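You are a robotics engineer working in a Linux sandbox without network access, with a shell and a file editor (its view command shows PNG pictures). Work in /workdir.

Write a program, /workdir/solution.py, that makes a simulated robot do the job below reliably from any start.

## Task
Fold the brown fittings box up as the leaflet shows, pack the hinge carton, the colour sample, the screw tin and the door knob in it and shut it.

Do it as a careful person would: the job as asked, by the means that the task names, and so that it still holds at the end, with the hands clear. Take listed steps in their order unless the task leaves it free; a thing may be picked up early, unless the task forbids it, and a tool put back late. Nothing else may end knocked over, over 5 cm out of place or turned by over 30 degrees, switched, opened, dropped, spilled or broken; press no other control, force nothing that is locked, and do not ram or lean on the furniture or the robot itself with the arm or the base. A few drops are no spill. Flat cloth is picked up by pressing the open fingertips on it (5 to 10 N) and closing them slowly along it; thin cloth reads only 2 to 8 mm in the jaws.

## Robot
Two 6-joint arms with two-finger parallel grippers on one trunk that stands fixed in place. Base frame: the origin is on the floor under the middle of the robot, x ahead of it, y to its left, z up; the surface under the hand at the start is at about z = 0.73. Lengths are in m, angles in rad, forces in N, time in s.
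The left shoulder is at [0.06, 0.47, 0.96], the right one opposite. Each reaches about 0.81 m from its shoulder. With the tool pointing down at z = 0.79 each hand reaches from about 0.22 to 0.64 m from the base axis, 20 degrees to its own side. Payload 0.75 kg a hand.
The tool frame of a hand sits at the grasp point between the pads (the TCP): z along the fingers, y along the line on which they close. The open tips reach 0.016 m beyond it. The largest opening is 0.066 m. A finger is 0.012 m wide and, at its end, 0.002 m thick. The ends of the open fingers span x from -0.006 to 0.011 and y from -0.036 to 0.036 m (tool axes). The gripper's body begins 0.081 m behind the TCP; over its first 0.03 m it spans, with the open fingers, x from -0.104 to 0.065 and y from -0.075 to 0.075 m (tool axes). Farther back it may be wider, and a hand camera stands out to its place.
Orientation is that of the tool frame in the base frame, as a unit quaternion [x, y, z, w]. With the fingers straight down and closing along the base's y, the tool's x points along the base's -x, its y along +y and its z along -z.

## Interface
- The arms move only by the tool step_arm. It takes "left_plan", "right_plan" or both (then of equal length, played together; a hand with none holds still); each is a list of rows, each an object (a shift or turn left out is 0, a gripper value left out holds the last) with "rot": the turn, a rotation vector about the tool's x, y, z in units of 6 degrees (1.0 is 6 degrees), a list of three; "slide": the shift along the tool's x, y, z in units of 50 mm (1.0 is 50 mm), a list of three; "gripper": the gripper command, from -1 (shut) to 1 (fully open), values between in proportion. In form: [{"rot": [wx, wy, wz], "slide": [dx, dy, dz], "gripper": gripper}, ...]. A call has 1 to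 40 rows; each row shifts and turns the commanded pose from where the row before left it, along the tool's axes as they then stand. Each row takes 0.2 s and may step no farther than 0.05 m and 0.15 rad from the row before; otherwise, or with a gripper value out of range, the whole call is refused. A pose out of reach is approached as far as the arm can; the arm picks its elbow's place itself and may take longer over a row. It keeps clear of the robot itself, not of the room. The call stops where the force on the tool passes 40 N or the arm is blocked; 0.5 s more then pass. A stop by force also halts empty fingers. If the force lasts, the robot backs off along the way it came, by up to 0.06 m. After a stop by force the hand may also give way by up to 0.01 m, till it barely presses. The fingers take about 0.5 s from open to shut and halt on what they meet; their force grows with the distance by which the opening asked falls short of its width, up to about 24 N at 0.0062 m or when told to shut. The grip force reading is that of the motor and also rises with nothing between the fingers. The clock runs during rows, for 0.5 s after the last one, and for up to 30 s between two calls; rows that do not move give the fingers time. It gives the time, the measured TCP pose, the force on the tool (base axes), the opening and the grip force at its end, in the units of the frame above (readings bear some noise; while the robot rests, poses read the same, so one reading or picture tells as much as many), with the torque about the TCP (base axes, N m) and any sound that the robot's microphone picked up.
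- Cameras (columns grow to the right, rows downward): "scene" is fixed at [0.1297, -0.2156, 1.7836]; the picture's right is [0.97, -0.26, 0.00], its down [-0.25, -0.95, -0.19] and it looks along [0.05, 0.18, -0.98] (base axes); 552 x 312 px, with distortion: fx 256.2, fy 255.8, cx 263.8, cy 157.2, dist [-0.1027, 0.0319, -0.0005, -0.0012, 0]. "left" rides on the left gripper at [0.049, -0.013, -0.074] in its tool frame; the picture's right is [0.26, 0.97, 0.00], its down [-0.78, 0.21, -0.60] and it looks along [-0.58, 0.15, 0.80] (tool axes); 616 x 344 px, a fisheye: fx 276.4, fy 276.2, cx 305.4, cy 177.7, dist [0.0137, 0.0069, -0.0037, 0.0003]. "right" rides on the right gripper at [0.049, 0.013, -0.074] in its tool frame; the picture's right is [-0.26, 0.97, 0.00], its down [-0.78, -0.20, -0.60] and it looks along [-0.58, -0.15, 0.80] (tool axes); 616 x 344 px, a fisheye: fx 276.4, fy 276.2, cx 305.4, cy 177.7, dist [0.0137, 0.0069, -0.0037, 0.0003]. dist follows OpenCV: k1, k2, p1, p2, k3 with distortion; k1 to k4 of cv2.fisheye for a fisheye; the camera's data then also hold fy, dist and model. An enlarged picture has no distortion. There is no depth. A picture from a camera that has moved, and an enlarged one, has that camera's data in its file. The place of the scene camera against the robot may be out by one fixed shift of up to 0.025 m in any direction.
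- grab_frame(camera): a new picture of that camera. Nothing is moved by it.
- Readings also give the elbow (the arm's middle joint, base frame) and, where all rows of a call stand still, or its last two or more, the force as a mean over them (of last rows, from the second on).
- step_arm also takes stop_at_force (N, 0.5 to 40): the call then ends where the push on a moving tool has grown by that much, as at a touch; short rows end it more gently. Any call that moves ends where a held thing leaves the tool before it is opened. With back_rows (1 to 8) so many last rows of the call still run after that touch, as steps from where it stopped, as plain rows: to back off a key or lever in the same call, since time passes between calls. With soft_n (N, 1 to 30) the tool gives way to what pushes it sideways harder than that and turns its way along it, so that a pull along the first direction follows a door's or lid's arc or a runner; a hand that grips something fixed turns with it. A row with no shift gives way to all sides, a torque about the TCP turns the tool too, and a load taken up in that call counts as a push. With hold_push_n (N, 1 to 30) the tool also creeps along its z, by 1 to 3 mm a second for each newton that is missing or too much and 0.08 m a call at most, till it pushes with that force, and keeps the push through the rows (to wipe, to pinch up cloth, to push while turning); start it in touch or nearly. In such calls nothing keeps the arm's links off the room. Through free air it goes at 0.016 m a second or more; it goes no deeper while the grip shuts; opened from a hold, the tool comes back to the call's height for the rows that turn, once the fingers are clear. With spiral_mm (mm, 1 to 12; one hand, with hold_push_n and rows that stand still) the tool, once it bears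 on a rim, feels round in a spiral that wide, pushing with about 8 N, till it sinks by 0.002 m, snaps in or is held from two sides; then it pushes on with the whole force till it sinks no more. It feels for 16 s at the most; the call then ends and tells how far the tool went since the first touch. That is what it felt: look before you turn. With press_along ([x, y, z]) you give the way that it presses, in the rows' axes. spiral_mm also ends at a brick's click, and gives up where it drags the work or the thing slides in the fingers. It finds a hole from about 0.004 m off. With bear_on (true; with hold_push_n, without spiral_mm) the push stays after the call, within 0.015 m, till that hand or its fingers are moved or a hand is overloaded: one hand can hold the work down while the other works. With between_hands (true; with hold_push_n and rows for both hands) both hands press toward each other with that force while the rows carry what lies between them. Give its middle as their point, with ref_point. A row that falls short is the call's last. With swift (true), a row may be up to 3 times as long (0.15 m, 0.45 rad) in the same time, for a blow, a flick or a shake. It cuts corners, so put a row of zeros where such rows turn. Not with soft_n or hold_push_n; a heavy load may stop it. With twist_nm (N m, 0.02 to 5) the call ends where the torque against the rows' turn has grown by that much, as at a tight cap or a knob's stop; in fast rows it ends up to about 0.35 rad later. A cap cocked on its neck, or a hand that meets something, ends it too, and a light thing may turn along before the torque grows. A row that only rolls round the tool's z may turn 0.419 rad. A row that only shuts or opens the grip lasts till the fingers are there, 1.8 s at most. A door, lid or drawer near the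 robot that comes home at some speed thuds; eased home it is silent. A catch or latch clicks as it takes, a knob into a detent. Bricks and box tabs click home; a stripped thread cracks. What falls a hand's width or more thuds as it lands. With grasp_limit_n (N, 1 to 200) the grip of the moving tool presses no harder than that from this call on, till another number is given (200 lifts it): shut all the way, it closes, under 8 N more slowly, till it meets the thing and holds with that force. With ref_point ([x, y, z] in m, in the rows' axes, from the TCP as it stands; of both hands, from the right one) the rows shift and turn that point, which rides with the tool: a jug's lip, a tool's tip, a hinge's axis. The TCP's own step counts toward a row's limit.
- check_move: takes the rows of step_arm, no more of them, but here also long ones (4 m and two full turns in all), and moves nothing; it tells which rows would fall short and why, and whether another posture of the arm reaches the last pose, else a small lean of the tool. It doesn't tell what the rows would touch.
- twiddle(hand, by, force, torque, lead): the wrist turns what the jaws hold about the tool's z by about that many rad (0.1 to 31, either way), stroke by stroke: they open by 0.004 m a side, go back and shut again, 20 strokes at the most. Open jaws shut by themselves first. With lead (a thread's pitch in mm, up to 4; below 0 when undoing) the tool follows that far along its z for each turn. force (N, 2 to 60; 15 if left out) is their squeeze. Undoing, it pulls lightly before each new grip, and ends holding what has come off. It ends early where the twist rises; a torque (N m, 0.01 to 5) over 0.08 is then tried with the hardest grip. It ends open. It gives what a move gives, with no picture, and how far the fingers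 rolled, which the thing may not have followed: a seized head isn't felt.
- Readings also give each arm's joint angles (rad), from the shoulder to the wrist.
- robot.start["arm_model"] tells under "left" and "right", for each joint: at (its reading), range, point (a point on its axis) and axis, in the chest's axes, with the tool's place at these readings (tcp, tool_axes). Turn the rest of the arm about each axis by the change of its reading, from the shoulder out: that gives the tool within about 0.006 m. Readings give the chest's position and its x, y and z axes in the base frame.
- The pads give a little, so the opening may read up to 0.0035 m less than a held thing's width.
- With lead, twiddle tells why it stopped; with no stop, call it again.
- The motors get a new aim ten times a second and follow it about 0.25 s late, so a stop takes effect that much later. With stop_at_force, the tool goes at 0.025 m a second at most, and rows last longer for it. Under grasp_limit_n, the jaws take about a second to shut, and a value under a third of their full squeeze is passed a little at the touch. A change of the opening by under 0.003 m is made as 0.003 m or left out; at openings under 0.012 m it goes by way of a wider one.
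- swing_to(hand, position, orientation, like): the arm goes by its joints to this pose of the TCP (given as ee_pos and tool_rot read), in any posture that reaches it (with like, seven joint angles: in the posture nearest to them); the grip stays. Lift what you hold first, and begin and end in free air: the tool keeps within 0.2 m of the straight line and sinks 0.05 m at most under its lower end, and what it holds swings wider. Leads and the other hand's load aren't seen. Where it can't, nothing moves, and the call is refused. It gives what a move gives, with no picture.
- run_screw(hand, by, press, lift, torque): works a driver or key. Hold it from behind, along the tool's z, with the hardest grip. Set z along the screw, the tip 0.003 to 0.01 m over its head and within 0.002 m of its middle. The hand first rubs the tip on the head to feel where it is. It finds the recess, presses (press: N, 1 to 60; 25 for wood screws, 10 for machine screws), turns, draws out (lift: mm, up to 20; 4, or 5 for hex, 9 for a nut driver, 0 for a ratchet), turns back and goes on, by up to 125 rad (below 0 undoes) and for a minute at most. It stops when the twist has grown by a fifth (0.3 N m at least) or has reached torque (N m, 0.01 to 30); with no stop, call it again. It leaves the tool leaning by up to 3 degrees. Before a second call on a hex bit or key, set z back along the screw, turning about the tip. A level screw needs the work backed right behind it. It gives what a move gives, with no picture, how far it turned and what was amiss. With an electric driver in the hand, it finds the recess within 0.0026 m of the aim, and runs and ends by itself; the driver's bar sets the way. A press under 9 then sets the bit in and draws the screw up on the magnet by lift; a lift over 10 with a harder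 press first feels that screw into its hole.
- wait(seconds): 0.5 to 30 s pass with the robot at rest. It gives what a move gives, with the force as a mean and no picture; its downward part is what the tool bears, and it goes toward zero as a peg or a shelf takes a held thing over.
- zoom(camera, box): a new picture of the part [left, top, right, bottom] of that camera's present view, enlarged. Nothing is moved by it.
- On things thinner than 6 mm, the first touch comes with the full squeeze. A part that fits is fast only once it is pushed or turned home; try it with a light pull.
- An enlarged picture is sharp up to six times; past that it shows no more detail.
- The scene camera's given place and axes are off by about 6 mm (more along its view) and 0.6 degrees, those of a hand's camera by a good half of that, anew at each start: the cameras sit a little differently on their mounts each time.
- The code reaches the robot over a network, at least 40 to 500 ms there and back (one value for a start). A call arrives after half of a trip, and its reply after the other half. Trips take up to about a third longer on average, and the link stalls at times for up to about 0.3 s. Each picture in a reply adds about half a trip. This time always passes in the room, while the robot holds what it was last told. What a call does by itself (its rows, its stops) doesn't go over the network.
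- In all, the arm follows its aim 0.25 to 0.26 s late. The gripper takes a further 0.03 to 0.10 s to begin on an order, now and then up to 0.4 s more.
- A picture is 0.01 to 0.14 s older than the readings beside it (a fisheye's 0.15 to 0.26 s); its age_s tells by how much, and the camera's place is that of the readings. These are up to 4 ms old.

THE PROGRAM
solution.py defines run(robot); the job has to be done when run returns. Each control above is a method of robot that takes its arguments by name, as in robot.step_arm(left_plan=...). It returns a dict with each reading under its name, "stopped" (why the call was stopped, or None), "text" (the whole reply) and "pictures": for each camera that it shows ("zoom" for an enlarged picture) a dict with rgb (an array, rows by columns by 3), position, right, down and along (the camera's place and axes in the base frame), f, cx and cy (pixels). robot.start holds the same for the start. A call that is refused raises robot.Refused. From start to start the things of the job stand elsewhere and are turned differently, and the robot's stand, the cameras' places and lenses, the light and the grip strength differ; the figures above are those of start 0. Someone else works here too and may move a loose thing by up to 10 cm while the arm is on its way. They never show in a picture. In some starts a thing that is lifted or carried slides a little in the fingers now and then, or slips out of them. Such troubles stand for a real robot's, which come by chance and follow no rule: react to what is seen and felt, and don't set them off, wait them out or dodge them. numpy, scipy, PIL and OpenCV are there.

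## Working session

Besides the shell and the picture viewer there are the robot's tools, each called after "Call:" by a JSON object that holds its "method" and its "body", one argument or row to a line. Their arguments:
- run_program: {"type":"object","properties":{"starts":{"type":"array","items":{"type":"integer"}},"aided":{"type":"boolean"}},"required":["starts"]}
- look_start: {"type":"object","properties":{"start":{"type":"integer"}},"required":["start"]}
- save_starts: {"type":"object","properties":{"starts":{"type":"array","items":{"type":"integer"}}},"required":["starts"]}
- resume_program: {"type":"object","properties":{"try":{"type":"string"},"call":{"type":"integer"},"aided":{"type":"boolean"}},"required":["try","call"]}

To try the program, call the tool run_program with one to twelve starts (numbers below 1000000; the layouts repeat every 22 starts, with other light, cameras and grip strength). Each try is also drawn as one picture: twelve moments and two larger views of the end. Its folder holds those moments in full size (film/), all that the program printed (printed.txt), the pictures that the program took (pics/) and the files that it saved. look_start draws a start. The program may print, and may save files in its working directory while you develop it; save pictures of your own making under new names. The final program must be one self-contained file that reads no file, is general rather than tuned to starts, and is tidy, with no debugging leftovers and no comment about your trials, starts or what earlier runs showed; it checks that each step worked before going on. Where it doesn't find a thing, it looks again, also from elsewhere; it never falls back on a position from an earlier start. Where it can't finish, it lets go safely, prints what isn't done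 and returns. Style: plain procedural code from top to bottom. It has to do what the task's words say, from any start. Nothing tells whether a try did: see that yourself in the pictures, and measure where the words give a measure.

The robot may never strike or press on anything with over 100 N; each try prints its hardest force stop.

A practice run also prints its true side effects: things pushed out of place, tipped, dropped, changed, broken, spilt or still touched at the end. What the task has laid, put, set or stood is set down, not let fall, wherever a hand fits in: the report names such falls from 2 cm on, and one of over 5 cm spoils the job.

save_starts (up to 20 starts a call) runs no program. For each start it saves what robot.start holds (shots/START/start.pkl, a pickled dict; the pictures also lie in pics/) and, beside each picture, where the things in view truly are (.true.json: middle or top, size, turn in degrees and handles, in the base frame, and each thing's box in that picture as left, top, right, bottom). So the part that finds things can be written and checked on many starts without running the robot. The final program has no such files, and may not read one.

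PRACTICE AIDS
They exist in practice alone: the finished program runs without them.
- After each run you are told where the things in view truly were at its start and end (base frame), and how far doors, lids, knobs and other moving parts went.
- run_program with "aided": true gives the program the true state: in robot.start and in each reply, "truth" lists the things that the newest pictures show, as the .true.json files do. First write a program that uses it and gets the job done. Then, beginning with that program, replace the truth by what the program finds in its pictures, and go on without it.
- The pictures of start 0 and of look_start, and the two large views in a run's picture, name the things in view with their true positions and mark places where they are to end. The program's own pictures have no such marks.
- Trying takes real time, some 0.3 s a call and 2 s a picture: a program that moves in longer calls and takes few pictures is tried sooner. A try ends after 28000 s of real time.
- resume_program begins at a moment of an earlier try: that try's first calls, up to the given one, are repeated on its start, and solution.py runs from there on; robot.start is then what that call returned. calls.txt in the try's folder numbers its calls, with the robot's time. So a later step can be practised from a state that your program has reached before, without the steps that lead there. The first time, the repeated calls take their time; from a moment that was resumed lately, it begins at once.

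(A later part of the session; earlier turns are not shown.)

Call:
{"method": "run_program", "body": {
  "starts": [164,165,166,167,168,169,170,171,172,173,174,175],
  "aided": true
}}

```text
start 164: the program ran to its end; ended at 1179 s after 546 calls; force stops 0; side effects: none; picture: runs/094_start164/film.png
truly, at the start (base frame, m): brown fittings box middle [0.417, 0.033, 0.731], turned -163.0 degrees; hinge carton middle [0.687, -0.239, 0.741], turned 166.0 degrees; brown fittings box inside top [0.418, 0.032, 0.733], turned -163.0 degrees; colour sample middle [0.361, -0.436, 0.739], turned -59.0 degrees; screw tin middle [0.398, 0.269, 0.74], turned 140.0 degrees; door knob middle [0.318, 0.394, 0.741], turned 170.0 degrees; brown fittings box right back ear middle [0.339, -0.108, 0.731], turned to 0.0 degrees (shut 90.0, open 0.0); brown fittings box right lid wing middle [0.382, -0.211, 0.731], turned to 0.0 degrees (shut 90.0, open 0.0); brown fittings box right front ear middle [0.272, 0.106, 0.731], turned to -0.0 degrees (shut 90.0, open 0.0); brown fittings box wall top middle [0.375, 0.168, 0.731], turned to -0.0 degrees (shut 90.0, open 0.0); brown fittings box front wall middle [0.384, 0.141, 0.731], turned to -0.0 degrees (shut 90.0, open 0.0); brown fittings box inner wall middle [0.367, 0.195, 0.731], turned to -0.0 degrees (shut 90.0, open 0.0); brown fittings box back wall middle [0.451, -0.074, 0.731], turned to -0.0 degrees (shut 90.0, open 0.0); brown fittings box right side middle [0.306, -0.002, 0.731], turned to 0.0 degrees (shut 90.0, open 0.0); brown fittings box lid middle [0.483, -0.176, 0.731], turned to 0.0 degrees (shut 90.0, open 0.0); brown fittings box left front ear middle [0.496, 0.176, 0.731], turned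 to -0.0 degrees (shut 90.0, open 0.0)
truly, at the end (base frame, m): brown fittings box middle [0.391, 0.057, 0.731], turned -175.0 degrees; brown fittings box inside top [0.391, 0.056, 0.733], turned -175.0 degrees; brown fittings box wall top middle [0.384, 0.141, 0.783], turned to 84.2 degrees (shut 90.0, open 0.0); brown fittings box back wall middle [0.398, -0.03, 0.757], turned to 87.7 degrees (shut 90.0, open 0.0); brown fittings box front wall middle [0.383, 0.144, 0.757], turned to 89.5 degrees (shut 90.0, open 0.0); brown fittings box right back ear middle [0.335, -0.031, 0.757], turned to 89.5 degrees (shut 90.0, open 0.0); brown fittings box inner wall middle [0.384, 0.137, 0.758], turned to 95.0 degrees (shut 90.0, open 0.0); brown fittings box lid flap middle [0.384, 0.132, 0.755], turned to 85.2 degrees (shut 90.0, open 0.0); brown fittings box lid middle [0.391, 0.05, 0.779], turned to 94.6 degrees (shut 90.0, open 0.0); brown fittings box right lid wing middle [0.308, 0.046, 0.76], turned to 99.9 degrees (shut 90.0, open 0.0); brown fittings box right side middle [0.299, 0.05, 0.757], turned to 89.9 degrees (shut 90.0, open 0.0); brown fittings box left lid wing middle [0.475, 0.06, 0.759], turned to 98.2 degrees (shut 90.0, open 0.0); brown fittings box left side middle [0.482, 0.065, 0.757], turned to 90.1 degrees (shut 90.0, open 0.0); concealed hinge middle [0.375, -0.565, 0.752], turned -90.0 degrees; hinge holder middle [0.433, -0.565, 0.742], turned -90.0 degrees; concealed hinge middle [0.495, -0.565, 0.752], turned -90.0 degrees
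truly, parts that move: brown fittings box right back ear turns from 90 (shut) to 0 (open) degrees: 0 at the start, -50.8 to 150.2 on the way, 89.5 at the end; brown fittings box right lid wing turns from 90 (shut) to 0 (open) degrees: 0 at the start, 0 to 169.1 on the way, 99.9 at the end; brown fittings box right front ear turns from 90 (shut) to 0 (open) degrees: -0 at the start, -50.8 to 149.7 on the way, 89.6 at the end; brown fittings box wall top turns from 90 (shut) to 0 (open) degrees: -0 at the start, -0 to 97.8 on the way, 84.2 at the end; brown fittings box front wall turns from 90 (shut) to 0 (open) degrees: -0 at the start, -0 to 90.5 on the way, 89.5 at the end; brown fittings box inner wall turns from 90 (shut) to 0 (open) degrees: -0 at the start, -0 to 110.5 on the way, 95 at the end; brown fittings box back wall turns from 90 (shut) to 0 (open) degrees: -0 at the start, -0.8 to 90.5 on the way, 87.7 at the end; brown fittings box right side turns from 90 (shut) to 0 (open) degrees: 0 at the start, 0 to 152.5 on the way, 89.9 at the end

start 165: the program ran to its end; ended at 1196 s after 581 calls; force stops 0; side effects: none; picture: runs/094_start165/film.png
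truly, at the start (base frame, m): brown fittings box middle [0.319, -0.029, 0.731], turned 179.0 degrees; hinge carton middle [0.384, -0.436, 0.741], turned -152.0 degrees; brown fittings box inside top [0.319, -0.031, 0.733], turned 179.0 degrees; colour sample middle [0.27, -0.468, 0.739], turned 53.0 degrees; screw tin middle [0.638, 0.087, 0.74], turned -122.0 degrees; door knob middle [0.301, 0.352, 0.741], turned -16.0 degrees; brown fittings box front wall middle [0.32, 0.083, 0.731], turned to -0.0 degrees (shut 90.0, open 0.0); brown fittings box wall top middle [0.32, 0.112, 0.731], turned to -0.0 degrees (shut 90.0, open 0.0); brown fittings box left front ear middle [0.437, 0.082, 0.731], turned to -0.0 degrees (shut 90.0, open 0.0); brown fittings box inner wall middle [0.321, 0.14, 0.731], turned to -0.0 degrees (shut 90.0, open 0.0); brown fittings box left side middle [0.436, -0.031, 0.731], turned to 0.0 degrees (shut 90.0, open 0.0); brown fittings box right front ear middle [0.203, 0.084, 0.731], turned to -0.0 degrees (shut 90.0, open 0.0); brown fittings box right side middle [0.201, -0.028, 0.731], turned to -0.0 degrees (shut 90.0, open 0.0); brown fittings box back wall middle [0.317, -0.142, 0.731], turned to -0.0 degrees (shut 90.0, open 0.0); brown fittings box left lid wing middle [0.423, -0.253, 0.731], turned to 0.0 degrees (shut 90.0, open 0.0); brown fittings box lid flap middle [0.315, -0.351, 0.731], turned to 0.0 degrees (shut 90.0, open 0.0)
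truly, at the end (base frame, m): brown fittings box inside top [0.398, 0.035, 0.733], turned -177.0 degrees; brown fittings box wall top middle [0.394, 0.12, 0.783], turned to 84.4 degrees (shut 90.0, open 0.0); brown fittings box back wall middle [0.402, -0.051, 0.757], turned to 87.7 degrees (shut 90.0, open 0.0); brown fittings box front wall middle [0.394, 0.124, 0.757], turned to 89.5 degrees (shut 90.0, open 0.0); brown fittings box inner wall middle [0.394, 0.117, 0.758], turned to 94.8 degrees (shut 90.0, open 0.0); brown fittings box lid flap middle [0.395, 0.112, 0.755], turned to 85.1 degrees (shut 90.0, open 0.0); brown fittings box lid middle [0.398, 0.03, 0.779], turned to 94.6 degrees (shut 90.0, open 0.0); brown fittings box right lid wing middle [0.313, 0.029, 0.759], turned to 95.5 degrees (shut 90.0, open 0.0); brown fittings box right side middle [0.307, 0.033, 0.757], turned to 89.9 degrees (shut 90.0, open 0.0); brown fittings box left lid wing middle [0.483, 0.036, 0.759], turned to 95.1 degrees (shut 90.0, open 0.0); brown fittings box left side middle [0.489, 0.041, 0.757], turned to 91.1 degrees (shut 90.0, open 0.0); leaflet middle [0.697, -0.199, 0.863], turned -81.0 degrees
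truly, parts that move: brown fittings box front wall turns from 90 (shut) to 0 (open) degrees: -0 at the start, -0 to 90.5 on the way, 89.5 at the end; brown fittings box wall top turns from 90 (shut) to 0 (open) degrees: -0 at the start, -0 to 97.6 on the way, 84.4 at the end; brown fittings box left front ear turns from 90 (shut) to 0 (open) degrees: -0 at the start, -71.3 to 151.8 on the way, 89.6 at the end; brown fittings box inner wall turns from 90 (shut) to 0 (open) degrees: -0 at the start, -0 to 110.2 on the way, 94.8 at the end; brown fittings box left side turns from 90 (shut) to 0 (open) degrees: 0 at the start, 0 to 158.8 on the way, 91.1 at the end; brown fittings box right front ear turns from 90 (shut) to 0 (open) degrees: -0 at the start, -45.6 to 150.1 on the way, 89.6 at the end; brown fittings box right side turns from 90 (shut) to 0 (open) degrees: -0 at the start, -0 to 150.9 on the way, 89.9 at the end; brown fittings box back wall turns from 90 (shut) to 0 (open) degrees: -0 at the start, -1.1 to 90.6 on the way, 87.7 at the end
a move was stopped: stopped in row 5 (right hand): the held thing left the tool; the commanded pose is now the measured one; looking again
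the lid does not come over; looking again

start 166: the program ran to its end; ended at 1049 s after 541 calls; force stops 0; side effects: none; picture: runs/094_start166/film.png
truly, at the start (base frame, m): brown fittings box middle [0.429, -0.101, 0.731], turned 149.0 degrees; hinge carton middle [0.587, -0.526, 0.741], turned -83.0 degrees; brown fittings box inside top [0.428, -0.102, 0.733], turned 149.0 degrees; colour sample middle [0.411, -0.476, 0.739], turned -148.0 degrees; screw tin middle [0.41, 0.239, 0.74], turned -109.0 degrees; door knob middle [0.564, 0.251, 0.741], turned 51.0 degrees; brown fittings box left lid wing middle [0.404, -0.346, 0.731], turned to 0.0 degrees (shut 90.0, open 0.0); brown fittings box left back ear middle [0.47, -0.257, 0.731], turned to 0.0 degrees (shut 90.0, open 0.0); brown fittings box lid middle [0.314, -0.288, 0.731], turned to 0.0 degrees (shut 90.0, open 0.0); brown fittings box back wall middle [0.37, -0.196, 0.731], turned to -0.0 degrees (shut 90.0, open 0.0); brown fittings box lid flap middle [0.261, -0.375, 0.731], turned to 0.0 degrees (shut 90.0, open 0.0); brown fittings box left side middle [0.529, -0.162, 0.731], turned to 0.0 degrees (shut 90.0, open 0.0); brown fittings box right lid wing middle [0.222, -0.235, 0.731], turned to 0.0 degrees (shut 90.0, open 0.0); brown fittings box right front ear middle [0.388, 0.056, 0.731], turned to -0.0 degrees (shut 90.0, open 0.0); brown fittings box right side middle [0.329, -0.039, 0.731], turned to 0.0 degrees (shut 90.0, open 0.0); brown fittings box right back ear middle [0.271, -0.135, 0.731], turned to 0.0 degrees (shut 90.0, open 0.0)
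truly, at the end (base frame, m): brown fittings box middle [0.393, 0.049, 0.731], turned -178.0 degrees; brown fittings box wall top middle [0.389, 0.132, 0.783], turned to 83.0 degrees (shut 90.0, open 0.0); brown fittings box back wall middle [0.397, -0.039, 0.757], turned to 87.6 degrees (shut 90.0, open 0.0); brown fittings box front wall middle [0.389, 0.136, 0.757], turned to 89.5 degrees (shut 90.0, open 0.0); brown fittings box right back ear middle [0.334, -0.037, 0.757], turned to 89.5 degrees (shut 90.0, open 0.0); brown fittings box inner wall middle [0.389, 0.128, 0.758], turned to 96.2 degrees (shut 90.0, open 0.0); brown fittings box lid middle [0.393, 0.042, 0.78], turned to 94.2 degrees (shut 90.0, open 0.0); brown fittings box right lid wing middle [0.308, 0.041, 0.76], turned to 95.0 degrees (shut 90.0, open 0.0); brown fittings box right side middle [0.301, 0.045, 0.757], turned to 89.9 degrees (shut 90.0, open 0.0); brown fittings box left side middle [0.484, 0.053, 0.757], turned to 90.0 degrees (shut 90.0, open 0.0); leaflet middle [0.732, -0.033, 0.863], turned -87.0 degrees
truly, parts that move: brown fittings box left lid wing turns from 90 (shut) to 0 (open) degrees: 0 at the start, -0.7 to 160 on the way, 93.7 at the end; brown fittings box left back ear turns from 90 (shut) to 0 (open) degrees: 0 at the start, -43.6 to 148.7 on the way, 89.5 at the end; brown fittings box lid turns from 90 (shut) to 0 (open) degrees: 0 at the start, -9.9 to 94.2 on the way, 94.2 at the end; brown fittings box back wall turns from 90 (shut) to 0 (open) degrees: -0 at the start, -0.5 to 90.5 on the way, 87.6 at the end; brown fittings box lid flap turns from 90 (shut) to 0 (open) degrees: 0 at the start, -17.6 to 107.1 on the way, 85.6 at the end; brown fittings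 box left side turns from 90 (shut) to 0 (open) degrees: 0 at the start, 0 to 150.6 on the way, 90 at the end; brown fittings box right lid wing turns from 90 (shut) to 0 (open) degrees: 0 at the start, 0 to 159 on the way, 95 at the end; brown fittings box right front ear turns from 90 (shut) to 0 (open) degrees: -0 at the start, -45.8 to 150 on the way, 89.6 at the end

start 167: the program ran to its end; ended at 1189 s after 555 calls; force stops 0; side effects: none; picture: runs/094_start167/film.png
truly, at the start (base frame, m): brown fittings box middle [0.387, 0.058, 0.731], turned -166.0 degrees; hinge carton middle [0.615, -0.352, 0.741], turned -7.0 degrees; brown fittings box inside top [0.388, 0.056, 0.733], turned -166.0 degrees; colour sample middle [0.284, -0.324, 0.739], turned -117.0 degrees; screw tin middle [0.318, 0.322, 0.74], turned -111.0 degrees; door knob middle [0.635, 0.336, 0.741], turned -99.0 degrees; brown fittings box front wall middle [0.36, 0.167, 0.731], turned to -0.0 degrees (shut 90.0, open 0.0); brown fittings box wall top middle [0.353, 0.195, 0.731], turned to -0.0 degrees (shut 90.0, open 0.0); brown fittings box right front ear middle [0.246, 0.139, 0.731], turned to -0.0 degrees (shut 90.0, open 0.0); brown fittings box inner wall middle [0.346, 0.222, 0.731], turned to -0.0 degrees (shut 90.0, open 0.0); brown fittings box right side middle [0.274, 0.029, 0.731], turned to 0.0 degrees (shut 90.0, open 0.0); brown fittings box right lid wing middle [0.338, -0.184, 0.731], turned to 0.0 degrees (shut 90.0, open 0.0); brown fittings box right back ear middle [0.301, -0.079, 0.731], turned to 0.0 degrees (shut 90.0, open 0.0); brown fittings box left front ear middle [0.473, 0.195, 0.731], turned to -0.0 degrees (shut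 90.0, open 0.0); brown fittings box lid middle [0.441, -0.155, 0.731], turned to 0.0 degrees (shut 90.0, open 0.0); brown fittings box left side middle [0.501, 0.086, 0.731], turned to 0.0 degrees (shut 90.0, open 0.0)
truly, at the end (base frame, m): brown fittings box wall top middle [0.392, 0.139, 0.783], turned to 85.9 degrees (shut 90.0, open 0.0); brown fittings box front wall middle [0.392, 0.142, 0.757], turned to 89.5 degrees (shut 90.0, open 0.0); brown fittings box back wall middle [0.397, -0.032, 0.757], turned to 87.7 degrees (shut 90.0, open 0.0); brown fittings box inner wall middle [0.392, 0.135, 0.758], turned to 93.3 degrees (shut 90.0, open 0.0); brown fittings box right back ear middle [0.334, -0.03, 0.757], turned to 89.5 degrees (shut 90.0, open 0.0); brown fittings box lid flap middle [0.392, 0.13, 0.756], turned to 85.5 degrees (shut 90.0, open 0.0); brown fittings box lid middle [0.395, 0.048, 0.78], turned to 94.3 degrees (shut 90.0, open 0.0); brown fittings box right lid wing middle [0.309, 0.048, 0.76], turned to 94.7 degrees (shut 90.0, open 0.0); brown fittings box right side middle [0.303, 0.052, 0.757], turned to 89.9 degrees (shut 90.0, open 0.0); brown fittings box left lid wing middle [0.48, 0.053, 0.76], turned to 95.1 degrees (shut 90.0, open 0.0); brown fittings box left side middle [0.486, 0.058, 0.757], turned to 89.9 degrees (shut 90.0, open 0.0); leaflet middle [0.729, -0.005, 0.863], turned -79.0 degrees
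truly, parts that move: brown fittings box front wall turns from 90 (shut) to 0 (open) degrees: -0 at the start, -0 to 90.5 on the way, 89.5 at the end; brown fittings box wall top turns from 90 (shut) to 0 (open) degrees: -0 at the start, -0 to 97.7 on the way, 85.9 at the end; brown fittings box right front ear turns from 90 (shut) to 0 (open) degrees: -0 at the start, -38.2 to 150.2 on the way, 89.6 at the end; brown fittings box inner wall turns from 90 (shut) to 0 (open) degrees: -0 at the start, -0 to 108.2 on the way, 93.3 at the end; brown fittings box right side turns from 90 (shut) to 0 (open) degrees: 0 at the start, 0 to 149.2 on the way, 89.9 at the end; brown fittings box right lid wing turns from 90 (shut) to 0 (open) degrees: 0 at the start, 0 to 163.6 on the way, 94.7 at the end; brown fittings box right back ear turns from 90 (shut) to 0 (open) degrees: 0 at the start, -38.2 to 149.8 on the way, 89.5 at the end; brown fittings box left front ear turns from 90 (shut) to 0 (open) degrees: -0 at the start, -38.6 to 151 on the way, 89.6 at the end

start 168: the program ran to its end; ended at 1028 s after 515 calls; force stops 0; side effects: none; picture: runs/094_start168/film.png
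truly, at the start (base frame, m): brown fittings box middle [0.472, -0.04, 0.731], turned 8.0 degrees; hinge carton middle [0.4, -0.347, 0.741], turned -176.0 degrees; brown fittings box inside top [0.472, -0.039, 0.733], turned 8.0 degrees; colour sample middle [0.407, -0.491, 0.739], turned -162.0 degrees; screw tin middle [0.644, 0.297, 0.74], turned 150.0 degrees; door knob middle [0.441, 0.34, 0.741], turned -84.0 degrees; brown fittings box left lid wing middle [0.336, 0.165, 0.731], turned to 0.0 degrees (shut 90.0, open 0.0); brown fittings box lid middle [0.442, 0.177, 0.731], turned to 0.0 degrees (shut 90.0, open 0.0); brown fittings box back wall middle [0.457, 0.071, 0.731], turned to -0.0 degrees (shut 90.0, open 0.0); brown fittings box left back ear middle [0.341, 0.054, 0.731], turned to 0.0 degrees (shut 90.0, open 0.0); brown fittings box lid flap middle [0.427, 0.278, 0.731], turned to 0.0 degrees (shut 90.0, open 0.0); brown fittings box right lid wing middle [0.547, 0.195, 0.731], turned to 0.0 degrees (shut 90.0, open 0.0); brown fittings box left front ear middle [0.372, -0.168, 0.731], turned to -0.0 degrees (shut 90.0, open 0.0); brown fittings box right back ear middle [0.573, 0.087, 0.731], turned to 0.0 degrees (shut 90.0, open 0.0); brown fittings box inner wall middle [0.496, -0.208, 0.731], turned to -0.0 degrees (shut 90.0, open 0.0); brown fittings box wall top middle [0.492, -0.18, 0.731], turned to -0.0 degrees (shut 90.0, open 0.0)
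truly, at the end (base frame, m): brown fittings box middle [0.399, -0.054, 0.731], turned 1.0 degrees; brown fittings box inside top [0.399, -0.052, 0.733], turned 1.0 degrees; brown fittings box wall top middle [0.4, -0.137, 0.783], turned to 87.1 degrees (shut 90.0, open 0.0); brown fittings box back wall middle [0.398, 0.034, 0.757], turned to 88.2 degrees (shut 90.0, open 0.0); brown fittings box front wall middle [0.4, -0.14, 0.757], turned to 89.5 degrees (shut 90.0, open 0.0); brown fittings box left front ear middle [0.337, -0.138, 0.757], turned to 89.6 degrees (shut 90.0, open 0.0); brown fittings box inner wall middle [0.4, -0.133, 0.758], turned to 92.1 degrees (shut 90.0, open 0.0); brown fittings box left back ear middle [0.335, 0.029, 0.757], turned to 89.5 degrees (shut 90.0, open 0.0); brown fittings box lid flap middle [0.4, -0.129, 0.755], turned to 85.7 degrees (shut 90.0, open 0.0); brown fittings box lid middle [0.399, -0.047, 0.779], turned to 94.2 degrees (shut 90.0, open 0.0); brown fittings box left lid wing middle [0.313, -0.05, 0.759], turned to 92.7 degrees (shut 90.0, open 0.0); brown fittings box left side middle [0.307, -0.055, 0.757], turned to 89.6 degrees (shut 90.0, open 0.0); brown fittings box right lid wing middle [0.484, -0.049, 0.759], turned to 95.9 degrees (shut 90.0, open 0.0); brown fittings box right side middle [0.49, -0.053, 0.757], turned to 91.2 degrees (shut 90.0, open 0.0); concealed hinge middle [0.425, -0.665, 0.752], turned -90.0 degrees; hinge holder middle [0.483, -0.665, 0.742], turned -90.0 degrees
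truly, parts that move: brown fittings box left lid wing turns from 90 (shut) to 0 (open) degrees: 0 at the start, -0.1 to 157.6 on the way, 92.7 at the end; brown fittings box lid turns from 90 (shut) to 0 (open) degrees: 0 at the start, -10.3 to 94.2 on the way, 94.2 at the end; brown fittings box back wall turns from 90 (shut) to 0 (open) degrees: -0 at the start, -1 to 90.5 on the way, 88.2 at the end; brown fittings box left back ear turns from 90 (shut) to 0 (open) degrees: 0 at the start, -34.6 to 150.3 on the way, 89.5 at the end; brown fittings box lid flap turns from 90 (shut) to 0 (open) degrees: 0 at the start, -19.4 to 109.1 on the way, 85.7 at the end; brown fittings box right lid wing turns from 90 (shut) to 0 (open) degrees: 0 at the start, 0 to 162.6 on the way, 95.9 at the end; brown fittings box left front ear turns from 90 (shut) to 0 (open) degrees: -0 at the start, -34.7 to 149.8 on the way, 89.6 at the end; brown fittings box right back ear turns from 90 (shut) to 0 (open) degrees: 0 at the start, -51.9 to 151.4 on the way, 89.5 at the end

start 169: the program ran to its end; ended at 683 s after 340 calls; force stops 0; side effects: kit box flap is still touched; kit box left side is still touched; picture: runs/094_start169/film.png
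truly, at the start (base frame, m): brown fittings box middle [0.398, 0.07, 0.731], turned -17.0 degrees; hinge carton middle [0.493, -0.29, 0.741], turned 0.0 degrees; brown fittings box inside top [0.399, 0.072, 0.733], turned -17.0 degrees; colour sample middle [0.373, -0.345, 0.739], turned -113.0 degrees; screw tin middle [0.429, 0.47, 0.74], turned -33.0 degrees; door knob middle [0.279, 0.425, 0.741], turned 146.0 degrees; brown fittings box left back ear middle [0.32, 0.212, 0.731], turned to 0.0 degrees (shut 90.0, open 0.0); brown fittings box left lid wing middle [0.362, 0.314, 0.731], turned to 0.0 degrees (shut 90.0, open 0.0); brown fittings box back wall middle [0.431, 0.177, 0.731], turned to -0.0 degrees (shut 90.0, open 0.0); brown fittings box left front ear middle [0.253, -0.003, 0.731], turned to -0.0 degrees (shut 90.0, open 0.0); brown fittings box inner wall middle [0.347, -0.092, 0.731], turned to -0.0 degrees (shut 90.0, open 0.0); brown fittings box wall top middle [0.356, -0.065, 0.731], turned to -0.0 degrees (shut 90.0, open 0.0); brown fittings box lid middle [0.463, 0.279, 0.731], turned to 0.0 degrees (shut 90.0, open 0.0); brown fittings box front wall middle [0.365, -0.037, 0.731], turned to -0.0 degrees (shut 90.0, open 0.0); brown fittings box left side middle [0.286, 0.105, 0.731], turned to 0.0 degrees (shut 90.0, open 0.0); brown fittings box lid flap middle [0.494, 0.377, 0.731], turned to 0.0 degrees (shut 90.0, open 0.0)
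truly, at the end (base frame, m): brown fittings box middle [0.295, -0.211, 0.796], turned 71.0 degrees; hinge carton middle [0.572, -0.303, 0.741], turned 150.0 degrees; brown fittings box inside top [0.293, -0.211, 0.797], turned 71.0 degrees; colour sample middle [0.545, -0.404, 0.739], turned -121.0 degrees; screw tin middle [0.429, 0.47, 0.74], turned -33.0 degrees; door knob middle [0.279, 0.425, 0.741], turned 146.0 degrees; brown fittings box right back ear middle [0.234, -0.122, 0.805], turned to 89.1 degrees (shut 90.0, open 0.0); brown fittings box left back ear middle [0.195, -0.235, 0.763], turned to 88.6 degrees (shut 90.0, open 0.0); brown fittings box right side middle [0.31, -0.132, 0.848], turned to 89.0 degrees (shut 90.0, open 0.0); brown fittings box inner wall middle [0.343, -0.257, 0.877], turned to 67.7 degrees (shut 90.0, open 0.0); brown fittings box left side middle [0.254, -0.296, 0.789], turned to 90.7 degrees (shut 90.0, open 0.0); brown fittings box back wall middle [0.209, -0.163, 0.745], turned to -15.8 degrees (shut 90.0, open 0.0); brown fittings box wall top middle [0.367, -0.267, 0.882], turned to 51.4 degrees (shut 90.0, open 0.0); brown fittings box front wall middle [0.367, -0.257, 0.856], turned to 52.7 degrees (shut 90.0, open 0.0); brown fittings box lid middle [0.144, -0.115, 0.674], turned to -3.4 degrees (shut 90.0, open 0.0); brown fittings box right lid wing middle [0.175, -0.018, 0.707], turned to 0.3 degrees (shut 90.0, open 0.0)
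truly, parts that move: brown fittings box left back ear turns from 90 (shut) to 0 (open) degrees: 0 at the start, -45.9 to 150.1 on the way, 88.6 at the end; brown fittings box left lid wing turns from 90 (shut) to 0 (open) degrees: 0 at the start, 0 to 0.1 on the way, 0.1 at the end; brown fittings box back wall turns from 90 (shut) to 0 (open) degrees: -0 at the start, -30.6 to 0.8 on the way, -15.8 at the end; brown fittings box left front ear turns from 90 (shut) to 0 (open) degrees: -0 at the start, -46 to 150.6 on the way, 89.1 at the end; brown fittings box inner wall turns from 90 (shut) to 0 (open) degrees: -0 at the start, -0 to 117.4 on the way, 67.7 at the end; brown fittings box wall top turns from 90 (shut) to 0 (open) degrees: -0 at the start, -0 to 97.9 on the way, 51.4 at the end; brown fittings box lid turns from 90 (shut) to 0 (open) degrees: 0 at the start, -3.4 to 1.5 on the way, -3.4 at the end; brown fittings box front wall turns from 90 (shut) to 0 (open) degrees: -0 at the start, -0 to 90.5 on the way, 52.7 at the end
the box is not to be seen; looking again
Not done: folding the box, packing it, shutting it; the box is not to be seen.

start 170: the program ran to its end; ended at 1427 s after 648 calls; force stops 1, the hardest at 40 N; side effects: none; picture: runs/094_start170/film.png
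truly, at the start (base frame, m): brown fittings box middle [0.444, 0.048, 0.731], turned 179.0 degrees; hinge carton middle [0.316, -0.281, 0.741], turned -166.0 degrees; brown fittings box inside top [0.444, 0.046, 0.733], turned 179.0 degrees; colour sample middle [0.359, -0.386, 0.739], turned 152.0 degrees; screw tin middle [0.326, 0.383, 0.74], turned -176.0 degrees; door knob middle [0.423, 0.372, 0.741], turned -70.0 degrees; brown fittings box right back ear middle [0.326, -0.063, 0.731], turned to 0.0 degrees (shut 90.0, open 0.0); brown fittings box right lid wing middle [0.335, -0.174, 0.731], turned to 0.0 degrees (shut 90.0, open 0.0); brown fittings box right front ear middle [0.328, 0.161, 0.731], turned to -0.0 degrees (shut 90.0, open 0.0); brown fittings box back wall middle [0.443, -0.065, 0.731], turned to -0.0 degrees (shut 90.0, open 0.0); brown fittings box wall top middle [0.445, 0.189, 0.731], turned to -0.0 degrees (shut 90.0, open 0.0); brown fittings box front wall middle [0.445, 0.16, 0.731], turned to -0.0 degrees (shut 90.0, open 0.0); brown fittings box inner wall middle [0.445, 0.217, 0.731], turned to -0.0 degrees (shut 90.0, open 0.0); brown fittings box lid middle [0.442, -0.172, 0.731], turned to 0.0 degrees (shut 90.0, open 0.0); brown fittings box right side middle [0.327, 0.049, 0.731], turned to 0.0 degrees (shut 90.0, open 0.0); brown fittings box left front ear middle [0.562, 0.159, 0.731], turned to -0.0 degrees (shut 90.0, open 0.0)
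truly, at the end (base frame, m): brown fittings box middle [0.388, 0.052, 0.731], turned -180.0 degrees; brown fittings box inside top [0.388, 0.05, 0.733], turned -180.0 degrees; brown fittings box wall top middle [0.387, 0.135, 0.783], turned to 84.9 degrees (shut 90.0, open 0.0); brown fittings box back wall middle [0.388, -0.036, 0.757], turned to 88.3 degrees (shut 90.0, open 0.0); brown fittings box front wall middle [0.387, 0.139, 0.757], turned to 89.5 degrees (shut 90.0, open 0.0); brown fittings box inner wall middle [0.387, 0.131, 0.758], turned to 94.3 degrees (shut 90.0, open 0.0); brown fittings box lid flap middle [0.387, 0.127, 0.755], turned to 85.9 degrees (shut 90.0, open 0.0); brown fittings box lid middle [0.388, 0.045, 0.779], turned to 94.0 degrees (shut 90.0, open 0.0); brown fittings box right lid wing middle [0.302, 0.047, 0.759], turned to 95.1 degrees (shut 90.0, open 0.0); brown fittings box right side middle [0.296, 0.051, 0.757], turned to 89.6 degrees (shut 90.0, open 0.0); brown fittings box left lid wing middle [0.472, 0.048, 0.759], turned to 97.5 degrees (shut 90.0, open 0.0); brown fittings box left side middle [0.479, 0.052, 0.757], turned to 89.6 degrees (shut 90.0, open 0.0); leaflet middle [0.745, -0.117, 0.863], turned -105.0 degrees; concealed hinge middle [0.375, -0.615, 0.752], turned -90.0 degrees
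truly, parts that move: brown fittings box right back ear turns from 90 (shut) to 0 (open) degrees: 0 at the start, -54.9 to 149.1 on the way, 89.5 at the end; brown fittings box right lid wing turns from 90 (shut) to 0 (open) degrees: 0 at the start, 0 to 166.9 on the way, 95.1 at the end; brown fittings box right front ear turns from 90 (shut) to 0 (open) degrees: -0 at the start, -55 to 150.4 on the way, 89.6 at the end; brown fittings box back wall turns from 90 (shut) to 0 (open) degrees: -0 at the start, -2.3 to 90.5 on the way, 88.3 at the end; brown fittings box wall top turns from 90 (shut) to 0 (open) degrees: -0 at the start, -0 to 97.4 on the way, 84.9 at the end; brown fittings box front wall turns from 90 (shut) to 0 (open) degrees: -0 at the start, -0.1 to 90.5 on the way, 89.5 at the end; brown fittings box inner wall turns from 90 (shut) to 0 (open) degrees: -0 at the start, -0 to 109.4 on the way, 94.3 at the end; brown fittings box lid turns from 90 (shut) to 0 (open) degrees: 0 at the start, -8.6 to 94 on the way, 94 at the end
a move was stopped: stopped in row 6 (right hand): the held thing left the tool; the commanded pose is now the measured one; looking again
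a move was stopped: stopped in row 8 (right hand): the force on the tool passed its limit at 40 N (the readings are from after the stop); the commanded pose is now the measured one; looking again

start 171: the program ran to its end; ended at 1087 s after 523 calls; force stops 0; side effects: none; picture: runs/094_start171/film.png
truly, at the start (base frame, m): brown fittings box middle [0.45, 0.001, 0.731], turned 2.0 degrees; hinge carton middle [0.543, -0.343, 0.741], turned -22.0 degrees; brown fittings box inside top [0.45, 0.002, 0.733], turned 2.0 degrees; colour sample middle [0.399, -0.352, 0.739], turned -62.0 degrees; screw tin middle [0.363, 0.417, 0.74], turned 93.0 degrees; door knob middle [0.479, 0.399, 0.741], turned -15.0 degrees; brown fittings box left front ear middle [0.338, -0.116, 0.731], turned to -0.0 degrees (shut 90.0, open 0.0); brown fittings box left back ear middle [0.329, 0.108, 0.731], turned to 0.0 degrees (shut 90.0, open 0.0); brown fittings box left lid wing middle [0.335, 0.219, 0.731], turned to 0.0 degrees (shut 90.0, open 0.0); brown fittings box wall top middle [0.456, -0.14, 0.731], turned to -0.0 degrees (shut 90.0, open 0.0); brown fittings box front wall middle [0.455, -0.111, 0.731], turned to -0.0 degrees (shut 90.0, open 0.0); brown fittings box left side middle [0.333, -0.004, 0.731], turned to 0.0 degrees (shut 90.0, open 0.0); brown fittings box inner wall middle [0.457, -0.169, 0.731], turned to -0.0 degrees (shut 90.0, open 0.0); brown fittings box back wall middle [0.446, 0.113, 0.731], turned to -0.0 degrees (shut 90.0, open 0.0); brown fittings box lid middle [0.442, 0.22, 0.731], turned to 0.0 degrees (shut 90.0, open 0.0); brown fittings box lid flap middle [0.438, 0.322, 0.731], turned to 0.0 degrees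 (shut 90.0, open 0.0)
truly, at the end (base frame, m): brown fittings box middle [0.396, -0.052, 0.731], turned 0.0 degrees; brown fittings box inside top [0.396, -0.05, 0.733], turned 0.0 degrees; brown fittings box wall top middle [0.396, -0.136, 0.783], turned to 85.3 degrees (shut 90.0, open 0.0); brown fittings box front wall middle [0.396, -0.139, 0.757], turned to 89.5 degrees (shut 90.0, open 0.0); brown fittings box back wall middle [0.395, 0.036, 0.757], turned to 87.7 degrees (shut 90.0, open 0.0); brown fittings box left front ear middle [0.334, -0.136, 0.757], turned to 89.6 degrees (shut 90.0, open 0.0); brown fittings box inner wall middle [0.396, -0.132, 0.758], turned to 93.9 degrees (shut 90.0, open 0.0); brown fittings box lid flap middle [0.396, -0.127, 0.757], turned to 85.8 degrees (shut 90.0, open 0.0); brown fittings box left back ear middle [0.332, 0.031, 0.757], turned to 89.5 degrees (shut 90.0, open 0.0); brown fittings box lid middle [0.396, -0.045, 0.78], turned to 94.0 degrees (shut 90.0, open 0.0); brown fittings box left lid wing middle [0.312, -0.048, 0.76], turned to 98.7 degrees (shut 90.0, open 0.0); brown fittings box left side middle [0.304, -0.053, 0.757], turned to 89.7 degrees (shut 90.0, open 0.0); brown fittings box right lid wing middle [0.48, -0.047, 0.76], turned to 97.3 degrees (shut 90.0, open 0.0); brown fittings box right side middle [0.487, -0.052, 0.757], turned to 89.7 degrees (shut 90.0, open 0.0); concealed hinge middle [0.425, -0.565, 0.752], turned -90.0 degrees; hinge holder middle [0.483, -0.565, 0.742], turned -90.0 degrees
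truly, parts that move: brown fittings box left front ear turns from 90 (shut) to 0 (open) degrees: -0 at the start, -51.1 to 150.8 on the way, 89.6 at the end; brown fittings box left back ear turns from 90 (shut) to 0 (open) degrees: 0 at the start, -51.1 to 149.9 on the way, 89.5 at the end; brown fittings box left lid wing turns from 90 (shut) to 0 (open) degrees: 0 at the start, -0.1 to 168.7 on the way, 98.7 at the end; brown fittings box wall top turns from 90 (shut) to 0 (open) degrees: -0 at the start, -0.1 to 97.7 on the way, 85.3 at the end; brown fittings box front wall turns from 90 (shut) to 0 (open) degrees: -0 at the start, -0 to 90.5 on the way, 89.5 at the end; brown fittings box left side turns from 90 (shut) to 0 (open) degrees: 0 at the start, -0.9 to 152.8 on the way, 89.7 at the end; brown fittings box inner wall turns from 90 (shut) to 0 (open) degrees: -0 at the start, -0.1 to 109 on the way, 93.9 at the end; brown fittings box back wall turns from 90 (shut) to 0 (open) degrees: -0 at the start, -2.9 to 90.5 on the way, 87.7 at the end

start 172: the program ran to its end; ended at 824 s after 447 calls; force stops 6, the hardest at 40 N; side effects: none; picture: runs/094_start172/film.png
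truly, at the start (base frame, m): brown fittings box middle [0.389, -0.012, 0.731], turned -178.0 degrees; hinge carton middle [0.282, -0.553, 0.741], turned 124.0 degrees; brown fittings box inside top [0.389, -0.014, 0.733], turned -178.0 degrees; colour sample middle [0.344, -0.447, 0.739], turned 98.0 degrees; screw tin middle [0.621, 0.158, 0.74], turned -161.0 degrees; door knob middle [0.352, 0.238, 0.741], turned -169.0 degrees; brown fittings box lid middle [0.396, -0.231, 0.731], turned to 0.0 degrees (shut 90.0, open 0.0); brown fittings box lid flap middle [0.399, -0.334, 0.731], turned to 0.0 degrees (shut 90.0, open 0.0); brown fittings box left lid wing middle [0.503, -0.231, 0.731], turned to 0.0 degrees (shut 90.0, open 0.0); brown fittings box right lid wing middle [0.289, -0.238, 0.731], turned to 0.0 degrees (shut 90.0, open 0.0); brown fittings box back wall middle [0.393, -0.124, 0.731], turned to -0.0 degrees (shut 90.0, open 0.0); brown fittings box left back ear middle [0.51, -0.12, 0.731], turned to 0.0 degrees (shut 90.0, open 0.0); brown fittings box right front ear middle [0.269, 0.097, 0.731], turned to -0.0 degrees (shut 90.0, open 0.0); brown fittings box right back ear middle [0.276, -0.127, 0.731], turned to 0.0 degrees (shut 90.0, open 0.0); brown fittings box right side middle [0.272, -0.016, 0.731], turned to 0.0 degrees (shut 90.0, open 0.0); brown fittings box front wall middle [0.386, 0.1, 0.731], turned to -0.0 degrees (shut 90.0, open 0.0)
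truly, at the end (base frame, m): brown fittings box middle [0.403, -0.017, 0.732], turned 175.0 degrees; hinge carton middle [0.282, -0.553, 0.741], turned 124.0 degrees; brown fittings box inside top [0.403, -0.019, 0.733], turned 175.0 degrees; colour sample middle [0.344, -0.447, 0.739], turned 98.0 degrees; screw tin middle [0.621, 0.158, 0.74], turned -161.0 degrees; door knob middle [0.549, 0.286, 0.741], turned 171.0 degrees; brown fittings box inner wall middle [0.415, 0.119, 0.798], turned to 1.4 degrees (shut 90.0, open 0.0); brown fittings box lid middle [0.383, -0.236, 0.731], turned to -0.0 degrees (shut 90.0, open 0.0); brown fittings box wall top middle [0.414, 0.102, 0.775], turned to 1.4 degrees (shut 90.0, open 0.0); brown fittings box lid flap middle [0.374, -0.338, 0.732], turned to 0.0 degrees (shut 90.0, open 0.0); brown fittings box right lid wing middle [0.277, -0.229, 0.732], turned to 0.1 degrees (shut 90.0, open 0.0); brown fittings box front wall middle [0.412, 0.085, 0.752], turned to 52.0 degrees (shut 90.0, open 0.0); brown fittings box left lid wing middle [0.489, -0.249, 0.732], turned to 0.1 degrees (shut 90.0, open 0.0); brown fittings box right front ear middle [0.347, 0.071, 0.759], turned to 89.9 degrees (shut 90.0, open 0.0); brown fittings box right back ear middle [0.331, -0.095, 0.759], turned to 88.3 degrees (shut 90.0, open 0.0); brown fittings box back wall middle [0.393, -0.129, 0.731], turned to -0.0 degrees (shut 90.0, open 0.0)
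truly, parts that move: brown fittings box lid turns from 90 (shut) to 0 (open) degrees: 0 at the start, 0 to 0.7 on the way, -0 at the end; brown fittings box lid flap turns from 90 (shut) to 0 (open) degrees: 0 at the start, 0 to 0 on the way, 0 at the end; brown fittings box left lid wing turns from 90 (shut) to 0 (open) degrees: 0 at the start, 0 to 0.1 on the way, 0.1 at the end; brown fittings box right lid wing turns from 90 (shut) to 0 (open) degrees: 0 at the start, 0 to 0.1 on the way, 0.1 at the end; brown fittings box back wall turns from 90 (shut) to 0 (open) degrees: -0 at the start, -0.8 to 1.7 on the way, -0 at the end; brown fittings box left back ear turns from 90 (shut) to 0 (open) degrees: 0 at the start, -67.6 to 151.7 on the way, 89.9 at the end; brown fittings box right front ear turns from 90 (shut) to 0 (open) degrees: -0 at the start, -44.7 to 151.2 on the way, 89.9 at the end; brown fittings box right back ear turns from 90 (shut) to 0 (open) degrees: 0 at the start, -44.7 to 149.2 on the way, 88.3 at the end
a move was stopped: stopped in row 5 (left hand): the force on the tool passed its limit at 40 N (the readings are from after the stop); the commanded pose is now the measured one; looking again
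a move was stopped: stopped in row 6 (left hand): the force on the tool passed its limit at 40 N (the readings are from after the stop); the commanded pose is now the measured one; looking again
a move was stopped: stopped in row 6 (left hand): the force on the tool passed its limit at 40 N (the readings are from after the stop); the commanded pose is now the measured one; looking again
a move was stopped: stopped in row 6 (left hand): the force on the tool passed its limit at 40 N (the readings are from after the stop); the commanded pose is now the measured one; looking again
a move was stopped: stopped in row 5 (left hand): the force on the tool passed its limit at 40 N (the readings are from after the stop); the commanded pose is now the measured one; looking again
a move was stopped: stopped in row 5 (left hand): the force on the tool passed its limit at 40 N (the readings are from after the stop); the commanded pose is now the measured one; looking again
Not done: folding the box, packing it, shutting it; the wall top does not stay folded.

start 173: the program ran to its end; ended at 1080 s after 561 calls; force stops 0; side effects: none; picture: runs/094_start173/film.png
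truly, at the start (base frame, m): brown fittings box middle [0.435, 0.098, 0.731], turned -175.0 degrees; hinge carton middle [0.612, -0.325, 0.741], turned 136.0 degrees; brown fittings box inside top [0.436, 0.097, 0.733], turned -175.0 degrees; colour sample middle [0.377, -0.427, 0.739], turned -26.0 degrees; screw tin middle [0.292, 0.348, 0.74], turned -79.0 degrees; door knob middle [0.602, 0.325, 0.741], turned 171.0 degrees; brown fittings box right lid wing middle [0.35, -0.133, 0.731], turned to 0.0 degrees (shut 90.0, open 0.0); brown fittings box lid middle [0.456, -0.12, 0.731], turned to 0.0 degrees (shut 90.0, open 0.0); brown fittings box front wall middle [0.425, 0.21, 0.731], turned to -0.0 degrees (shut 90.0, open 0.0); brown fittings box right front ear middle [0.308, 0.199, 0.731], turned to -0.0 degrees (shut 90.0, open 0.0); brown fittings box wall top middle [0.422, 0.239, 0.731], turned to -0.0 degrees (shut 90.0, open 0.0); brown fittings box lid flap middle [0.466, -0.222, 0.731], turned to 0.0 degrees (shut 90.0, open 0.0); brown fittings box inner wall middle [0.419, 0.267, 0.731], turned to -0.0 degrees (shut 90.0, open 0.0); brown fittings box right side middle [0.319, 0.087, 0.731], turned to 0.0 degrees (shut 90.0, open 0.0); brown fittings box right back ear middle [0.329, -0.024, 0.731], turned to 0.0 degrees (shut 90.0, open 0.0); brown fittings box back wall middle [0.446, -0.014, 0.731], turned to -0.0 degrees (shut 90.0, open 0.0)
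truly, at the end (base frame, m): brown fittings box middle [0.393, 0.052, 0.731], turned -179.0 degrees; brown fittings box wall top middle [0.392, 0.135, 0.783], turned to 86.1 degrees (shut 90.0, open 0.0); brown fittings box front wall middle [0.392, 0.139, 0.757], turned to 89.4 degrees (shut 90.0, open 0.0); brown fittings box back wall middle [0.395, -0.036, 0.757], turned to 87.7 degrees (shut 90.0, open 0.0); brown fittings box inner wall middle [0.392, 0.132, 0.758], turned to 93.1 degrees (shut 90.0, open 0.0); brown fittings box right back ear middle [0.332, -0.033, 0.757], turned to 89.5 degrees (shut 90.0, open 0.0); brown fittings box lid flap middle [0.392, 0.127, 0.755], turned to 85.2 degrees (shut 90.0, open 0.0); brown fittings box lid middle [0.393, 0.045, 0.779], turned to 94.6 degrees (shut 90.0, open 0.0); brown fittings box right lid wing middle [0.308, 0.046, 0.759], turned to 95.0 degrees (shut 90.0, open 0.0); brown fittings box right side middle [0.302, 0.05, 0.757], turned to 89.7 degrees (shut 90.0, open 0.0); brown fittings box left lid wing middle [0.478, 0.049, 0.759], turned to 97.7 degrees (shut 90.0, open 0.0); brown fittings box left side middle [0.485, 0.054, 0.757], turned to 89.7 degrees (shut 90.0, open 0.0); concealed hinge middle [0.375, -0.565, 0.752], turned -90.0 degrees; hinge holder middle [0.433, -0.565, 0.742], turned -90.0 degrees; concealed hinge middle [0.495, -0.565, 0.752], turned -90.0 degrees; leaflet middle [0.75, 0.038, 0.863], turned -83.0 degrees
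truly, parts that move: brown fittings box right lid wing turns from 90 (shut) to 0 (open) degrees: 0 at the start, 0 to 159 on the way, 95 at the end; brown fittings box lid turns from 90 (shut) to 0 (open) degrees: 0 at the start, -8.8 to 94.6 on the way, 94.6 at the end; brown fittings box front wall turns from 90 (shut) to 0 (open) degrees: -0 at the start, -0 to 90.5 on the way, 89.4 at the end; brown fittings box right front ear turns from 90 (shut) to 0 (open) degrees: -0 at the start, -44.9 to 150.4 on the way, 89.6 at the end; brown fittings box wall top turns from 90 (shut) to 0 (open) degrees: -0 at the start, -0 to 97.7 on the way, 86.1 at the end; brown fittings box lid flap turns from 90 (shut) to 0 (open) degrees: 0 at the start, -19.2 to 117.4 on the way, 85.2 at the end; brown fittings box inner wall turns from 90 (shut) to 0 (open) degrees: -0 at the start, -0 to 110.3 on the way, 93.1 at the end; brown fittings box right side turns from 90 (shut) to 0 (open) degrees: 0 at the start, 0 to 150.9 on the way, 89.7 at the end

start 174: the program ran to its end; ended at 1117 s after 567 calls; force stops 0; side effects: none; picture: runs/094_start174/film.png
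truly, at the start (base frame, m): brown fittings box middle [0.449, 0.007, 0.731], turned -163.0 degrees; hinge carton middle [0.446, -0.473, 0.741], turned 98.0 degrees; brown fittings box inside top [0.449, 0.006, 0.733], turned -163.0 degrees; colour sample middle [0.29, -0.23, 0.739], turned 146.0 degrees; screw tin middle [0.32, 0.297, 0.74], turned -141.0 degrees; door knob middle [0.407, 0.303, 0.741], turned 1.0 degrees; brown fittings box right lid wing middle [0.412, -0.237, 0.731], turned to 0.0 degrees (shut 90.0, open 0.0); brown fittings box lid middle [0.513, -0.202, 0.731], turned to 0.0 degrees (shut 90.0, open 0.0); brown fittings box right back ear middle [0.369, -0.134, 0.731], turned to 0.0 degrees (shut 90.0, open 0.0); brown fittings box lid flap middle [0.543, -0.3, 0.731], turned to 0.0 degrees (shut 90.0, open 0.0); brown fittings box back wall middle [0.482, -0.1, 0.731], turned to -0.0 degrees (shut 90.0, open 0.0); brown fittings box right front ear middle [0.304, 0.08, 0.731], turned to -0.0 degrees (shut 90.0, open 0.0); brown fittings box front wall middle [0.416, 0.115, 0.731], turned to -0.0 degrees (shut 90.0, open 0.0); brown fittings box wall top middle [0.407, 0.142, 0.731], turned to -0.0 degrees (shut 90.0, open 0.0); brown fittings box left lid wing middle [0.616, -0.174, 0.731], turned to 0.0 degrees (shut 90.0, open 0.0); brown fittings box inner wall middle [0.399, 0.169, 0.731], turned to -0.0 degrees (shut 90.0, open 0.0)
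truly, at the end (base frame, m): brown fittings box wall top middle [0.388, 0.136, 0.783], turned to 86.4 degrees (shut 90.0, open 0.0); brown fittings box back wall middle [0.396, -0.035, 0.757], turned to 87.7 degrees (shut 90.0, open 0.0); brown fittings box front wall middle [0.388, 0.139, 0.757], turned to 89.5 degrees (shut 90.0, open 0.0); brown fittings box right back ear middle [0.333, -0.034, 0.757], turned to 89.5 degrees (shut 90.0, open 0.0); brown fittings box inner wall middle [0.388, 0.132, 0.758], turned to 92.8 degrees (shut 90.0, open 0.0); brown fittings box lid flap middle [0.388, 0.128, 0.756], turned to 85.4 degrees (shut 90.0, open 0.0); brown fittings box lid middle [0.392, 0.046, 0.78], turned to 94.3 degrees (shut 90.0, open 0.0); brown fittings box right lid wing middle [0.308, 0.044, 0.76], turned to 99.1 degrees (shut 90.0, open 0.0); brown fittings box right side middle [0.3, 0.048, 0.757], turned to 90.0 degrees (shut 90.0, open 0.0); brown fittings box left lid wing middle [0.479, 0.052, 0.76], turned to 91.1 degrees (shut 90.0, open 0.0); brown fittings box left side middle [0.483, 0.057, 0.757], turned to 90.6 degrees (shut 90.0, open 0.0); leaflet middle [0.722, 0.104, 0.863], turned -92.0 degrees
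truly, parts that move: brown fittings box right lid wing turns from 90 (shut) to 0 (open) degrees: 0 at the start, -0.3 to 166.8 on the way, 99.1 at the end; brown fittings box lid turns from 90 (shut) to 0 (open) degrees: 0 at the start, -10.2 to 94.3 on the way, 94.3 at the end; brown fittings box right back ear turns from 90 (shut) to 0 (open) degrees: 0 at the start, -63.2 to 149.7 on the way, 89.5 at the end; brown fittings box lid flap turns from 90 (shut) to 0 (open) degrees: 0 at the start, -19 to 106.6 on the way, 85.4 at the end; brown fittings box back wall turns from 90 (shut) to 0 (open) degrees: -0 at the start, -0.4 to 90.5 on the way, 87.7 at the end; brown fittings box right front ear turns from 90 (shut) to 0 (open) degrees: -0 at the start, -63.2 to 150.2 on the way, 89.6 at the end; brown fittings box front wall turns from 90 (shut) to 0 (open) degrees: -0 at the start, -0 to 90.5 on the way, 89.5 at the end; brown fittings box wall top turns from 90 (shut) to 0 (open) degrees: -0 at the start, -0 to 97.4 on the way, 86.4 at the end

start 175: the program ran to its end; ended at 1179 s after 575 calls; force stops 0; side effects: none; picture: runs/094_start175/film.png
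truly, at the start (base frame, m): brown fittings box middle [0.427, -0.13, 0.731], turned 11.0 degrees; hinge carton middle [0.299, -0.424, 0.741], turned 60.0 degrees; brown fittings box inside top [0.427, -0.128, 0.733], turned 11.0 degrees; colour sample middle [0.492, -0.596, 0.739], turned 87.0 degrees; screw tin middle [0.382, 0.292, 0.74], turned -176.0 degrees; door knob middle [0.24, 0.009, 0.741], turned 127.0 degrees; brown fittings box left front ear middle [0.334, -0.262, 0.731], turned to -0.0 degrees (shut 90.0, open 0.0); brown fittings box inner wall middle [0.459, -0.296, 0.731], turned to -0.0 degrees (shut 90.0, open 0.0); brown fittings box left lid wing middle [0.28, 0.068, 0.731], turned to 0.0 degrees (shut 90.0, open 0.0); brown fittings box left back ear middle [0.291, -0.042, 0.731], turned to 0.0 degrees (shut 90.0, open 0.0); brown fittings box wall top middle [0.454, -0.268, 0.731], turned to -0.0 degrees (shut 90.0, open 0.0); brown fittings box front wall middle [0.448, -0.24, 0.731], turned to -0.0 degrees (shut 90.0, open 0.0); brown fittings box left side middle [0.312, -0.152, 0.731], turned to 0.0 degrees (shut 90.0, open 0.0); brown fittings box lid middle [0.385, 0.086, 0.731], turned to 0.0 degrees (shut 90.0, open 0.0); brown fittings box back wall middle [0.405, -0.019, 0.731], turned to -0.0 degrees (shut 90.0, open 0.0); brown fittings box lid flap middle [0.365, 0.186, 0.731], turned to 0.0 degrees (shut 90.0, open 0.0)
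truly, at the end (base frame, m): brown fittings box middle [0.395, -0.05, 0.731], turned -2.0 degrees; brown fittings box inside top [0.395, -0.049, 0.733], turned -2.0 degrees; brown fittings box wall top middle [0.392, -0.134, 0.783], turned to 85.8 degrees (shut 90.0, open 0.0); brown fittings box back wall middle [0.398, 0.037, 0.757], turned to 87.7 degrees (shut 90.0, open 0.0); brown fittings box front wall middle [0.392, -0.137, 0.757], turned to 89.5 degrees (shut 90.0, open 0.0); brown fittings box inner wall middle [0.392, -0.13, 0.758], turned to 93.3 degrees (shut 90.0, open 0.0); brown fittings box lid flap middle [0.392, -0.125, 0.755], turned to 85.1 degrees (shut 90.0, open 0.0); brown fittings box lid middle [0.395, -0.043, 0.779], turned to 94.6 degrees (shut 90.0, open 0.0); brown fittings box left lid wing middle [0.309, -0.043, 0.759], turned to 91.9 degrees (shut 90.0, open 0.0); brown fittings box left side middle [0.303, -0.047, 0.757], turned to 89.9 degrees (shut 90.0, open 0.0); brown fittings box right lid wing middle [0.48, -0.049, 0.759], turned to 93.8 degrees (shut 90.0, open 0.0); brown fittings box right side middle [0.486, -0.054, 0.757], turned to 89.9 degrees (shut 90.0, open 0.0); leaflet middle [0.71, -0.174, 0.863], turned -103.0 degrees
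truly, parts that move: brown fittings box left front ear turns from 90 (shut) to 0 (open) degrees: -0 at the start, -36.8 to 149 on the way, 89.6 at the end; brown fittings box inner wall turns from 90 (shut) to 0 (open) degrees: -0 at the start, -0 to 109.3 on the way, 93.3 at the end; brown fittings box left lid wing turns from 90 (shut) to 0 (open) degrees: 0 at the start, -0.3 to 158.8 on the way, 91.9 at the end; brown fittings box left back ear turns from 90 (shut) to 0 (open) degrees: 0 at the start, -36.8 to 149.8 on the way, 89.5 at the end; brown fittings box wall top turns from 90 (shut) to 0 (open) degrees: -0 at the start, -0 to 97.6 on the way, 85.8 at the end; brown fittings box front wall turns from 90 (shut) to 0 (open) degrees: -0 at the start, -0 to 90.5 on the way, 89.5 at the end; brown fittings box left side turns from 90 (shut) to 0 (open) degrees: 0 at the start, 0 to 148.8 on the way, 89.9 at the end; brown fittings box lid turns from 90 (shut) to 0 (open) degrees: 0 at the start, -8.7 to 94.6 on the way, 94.6 at the end
```

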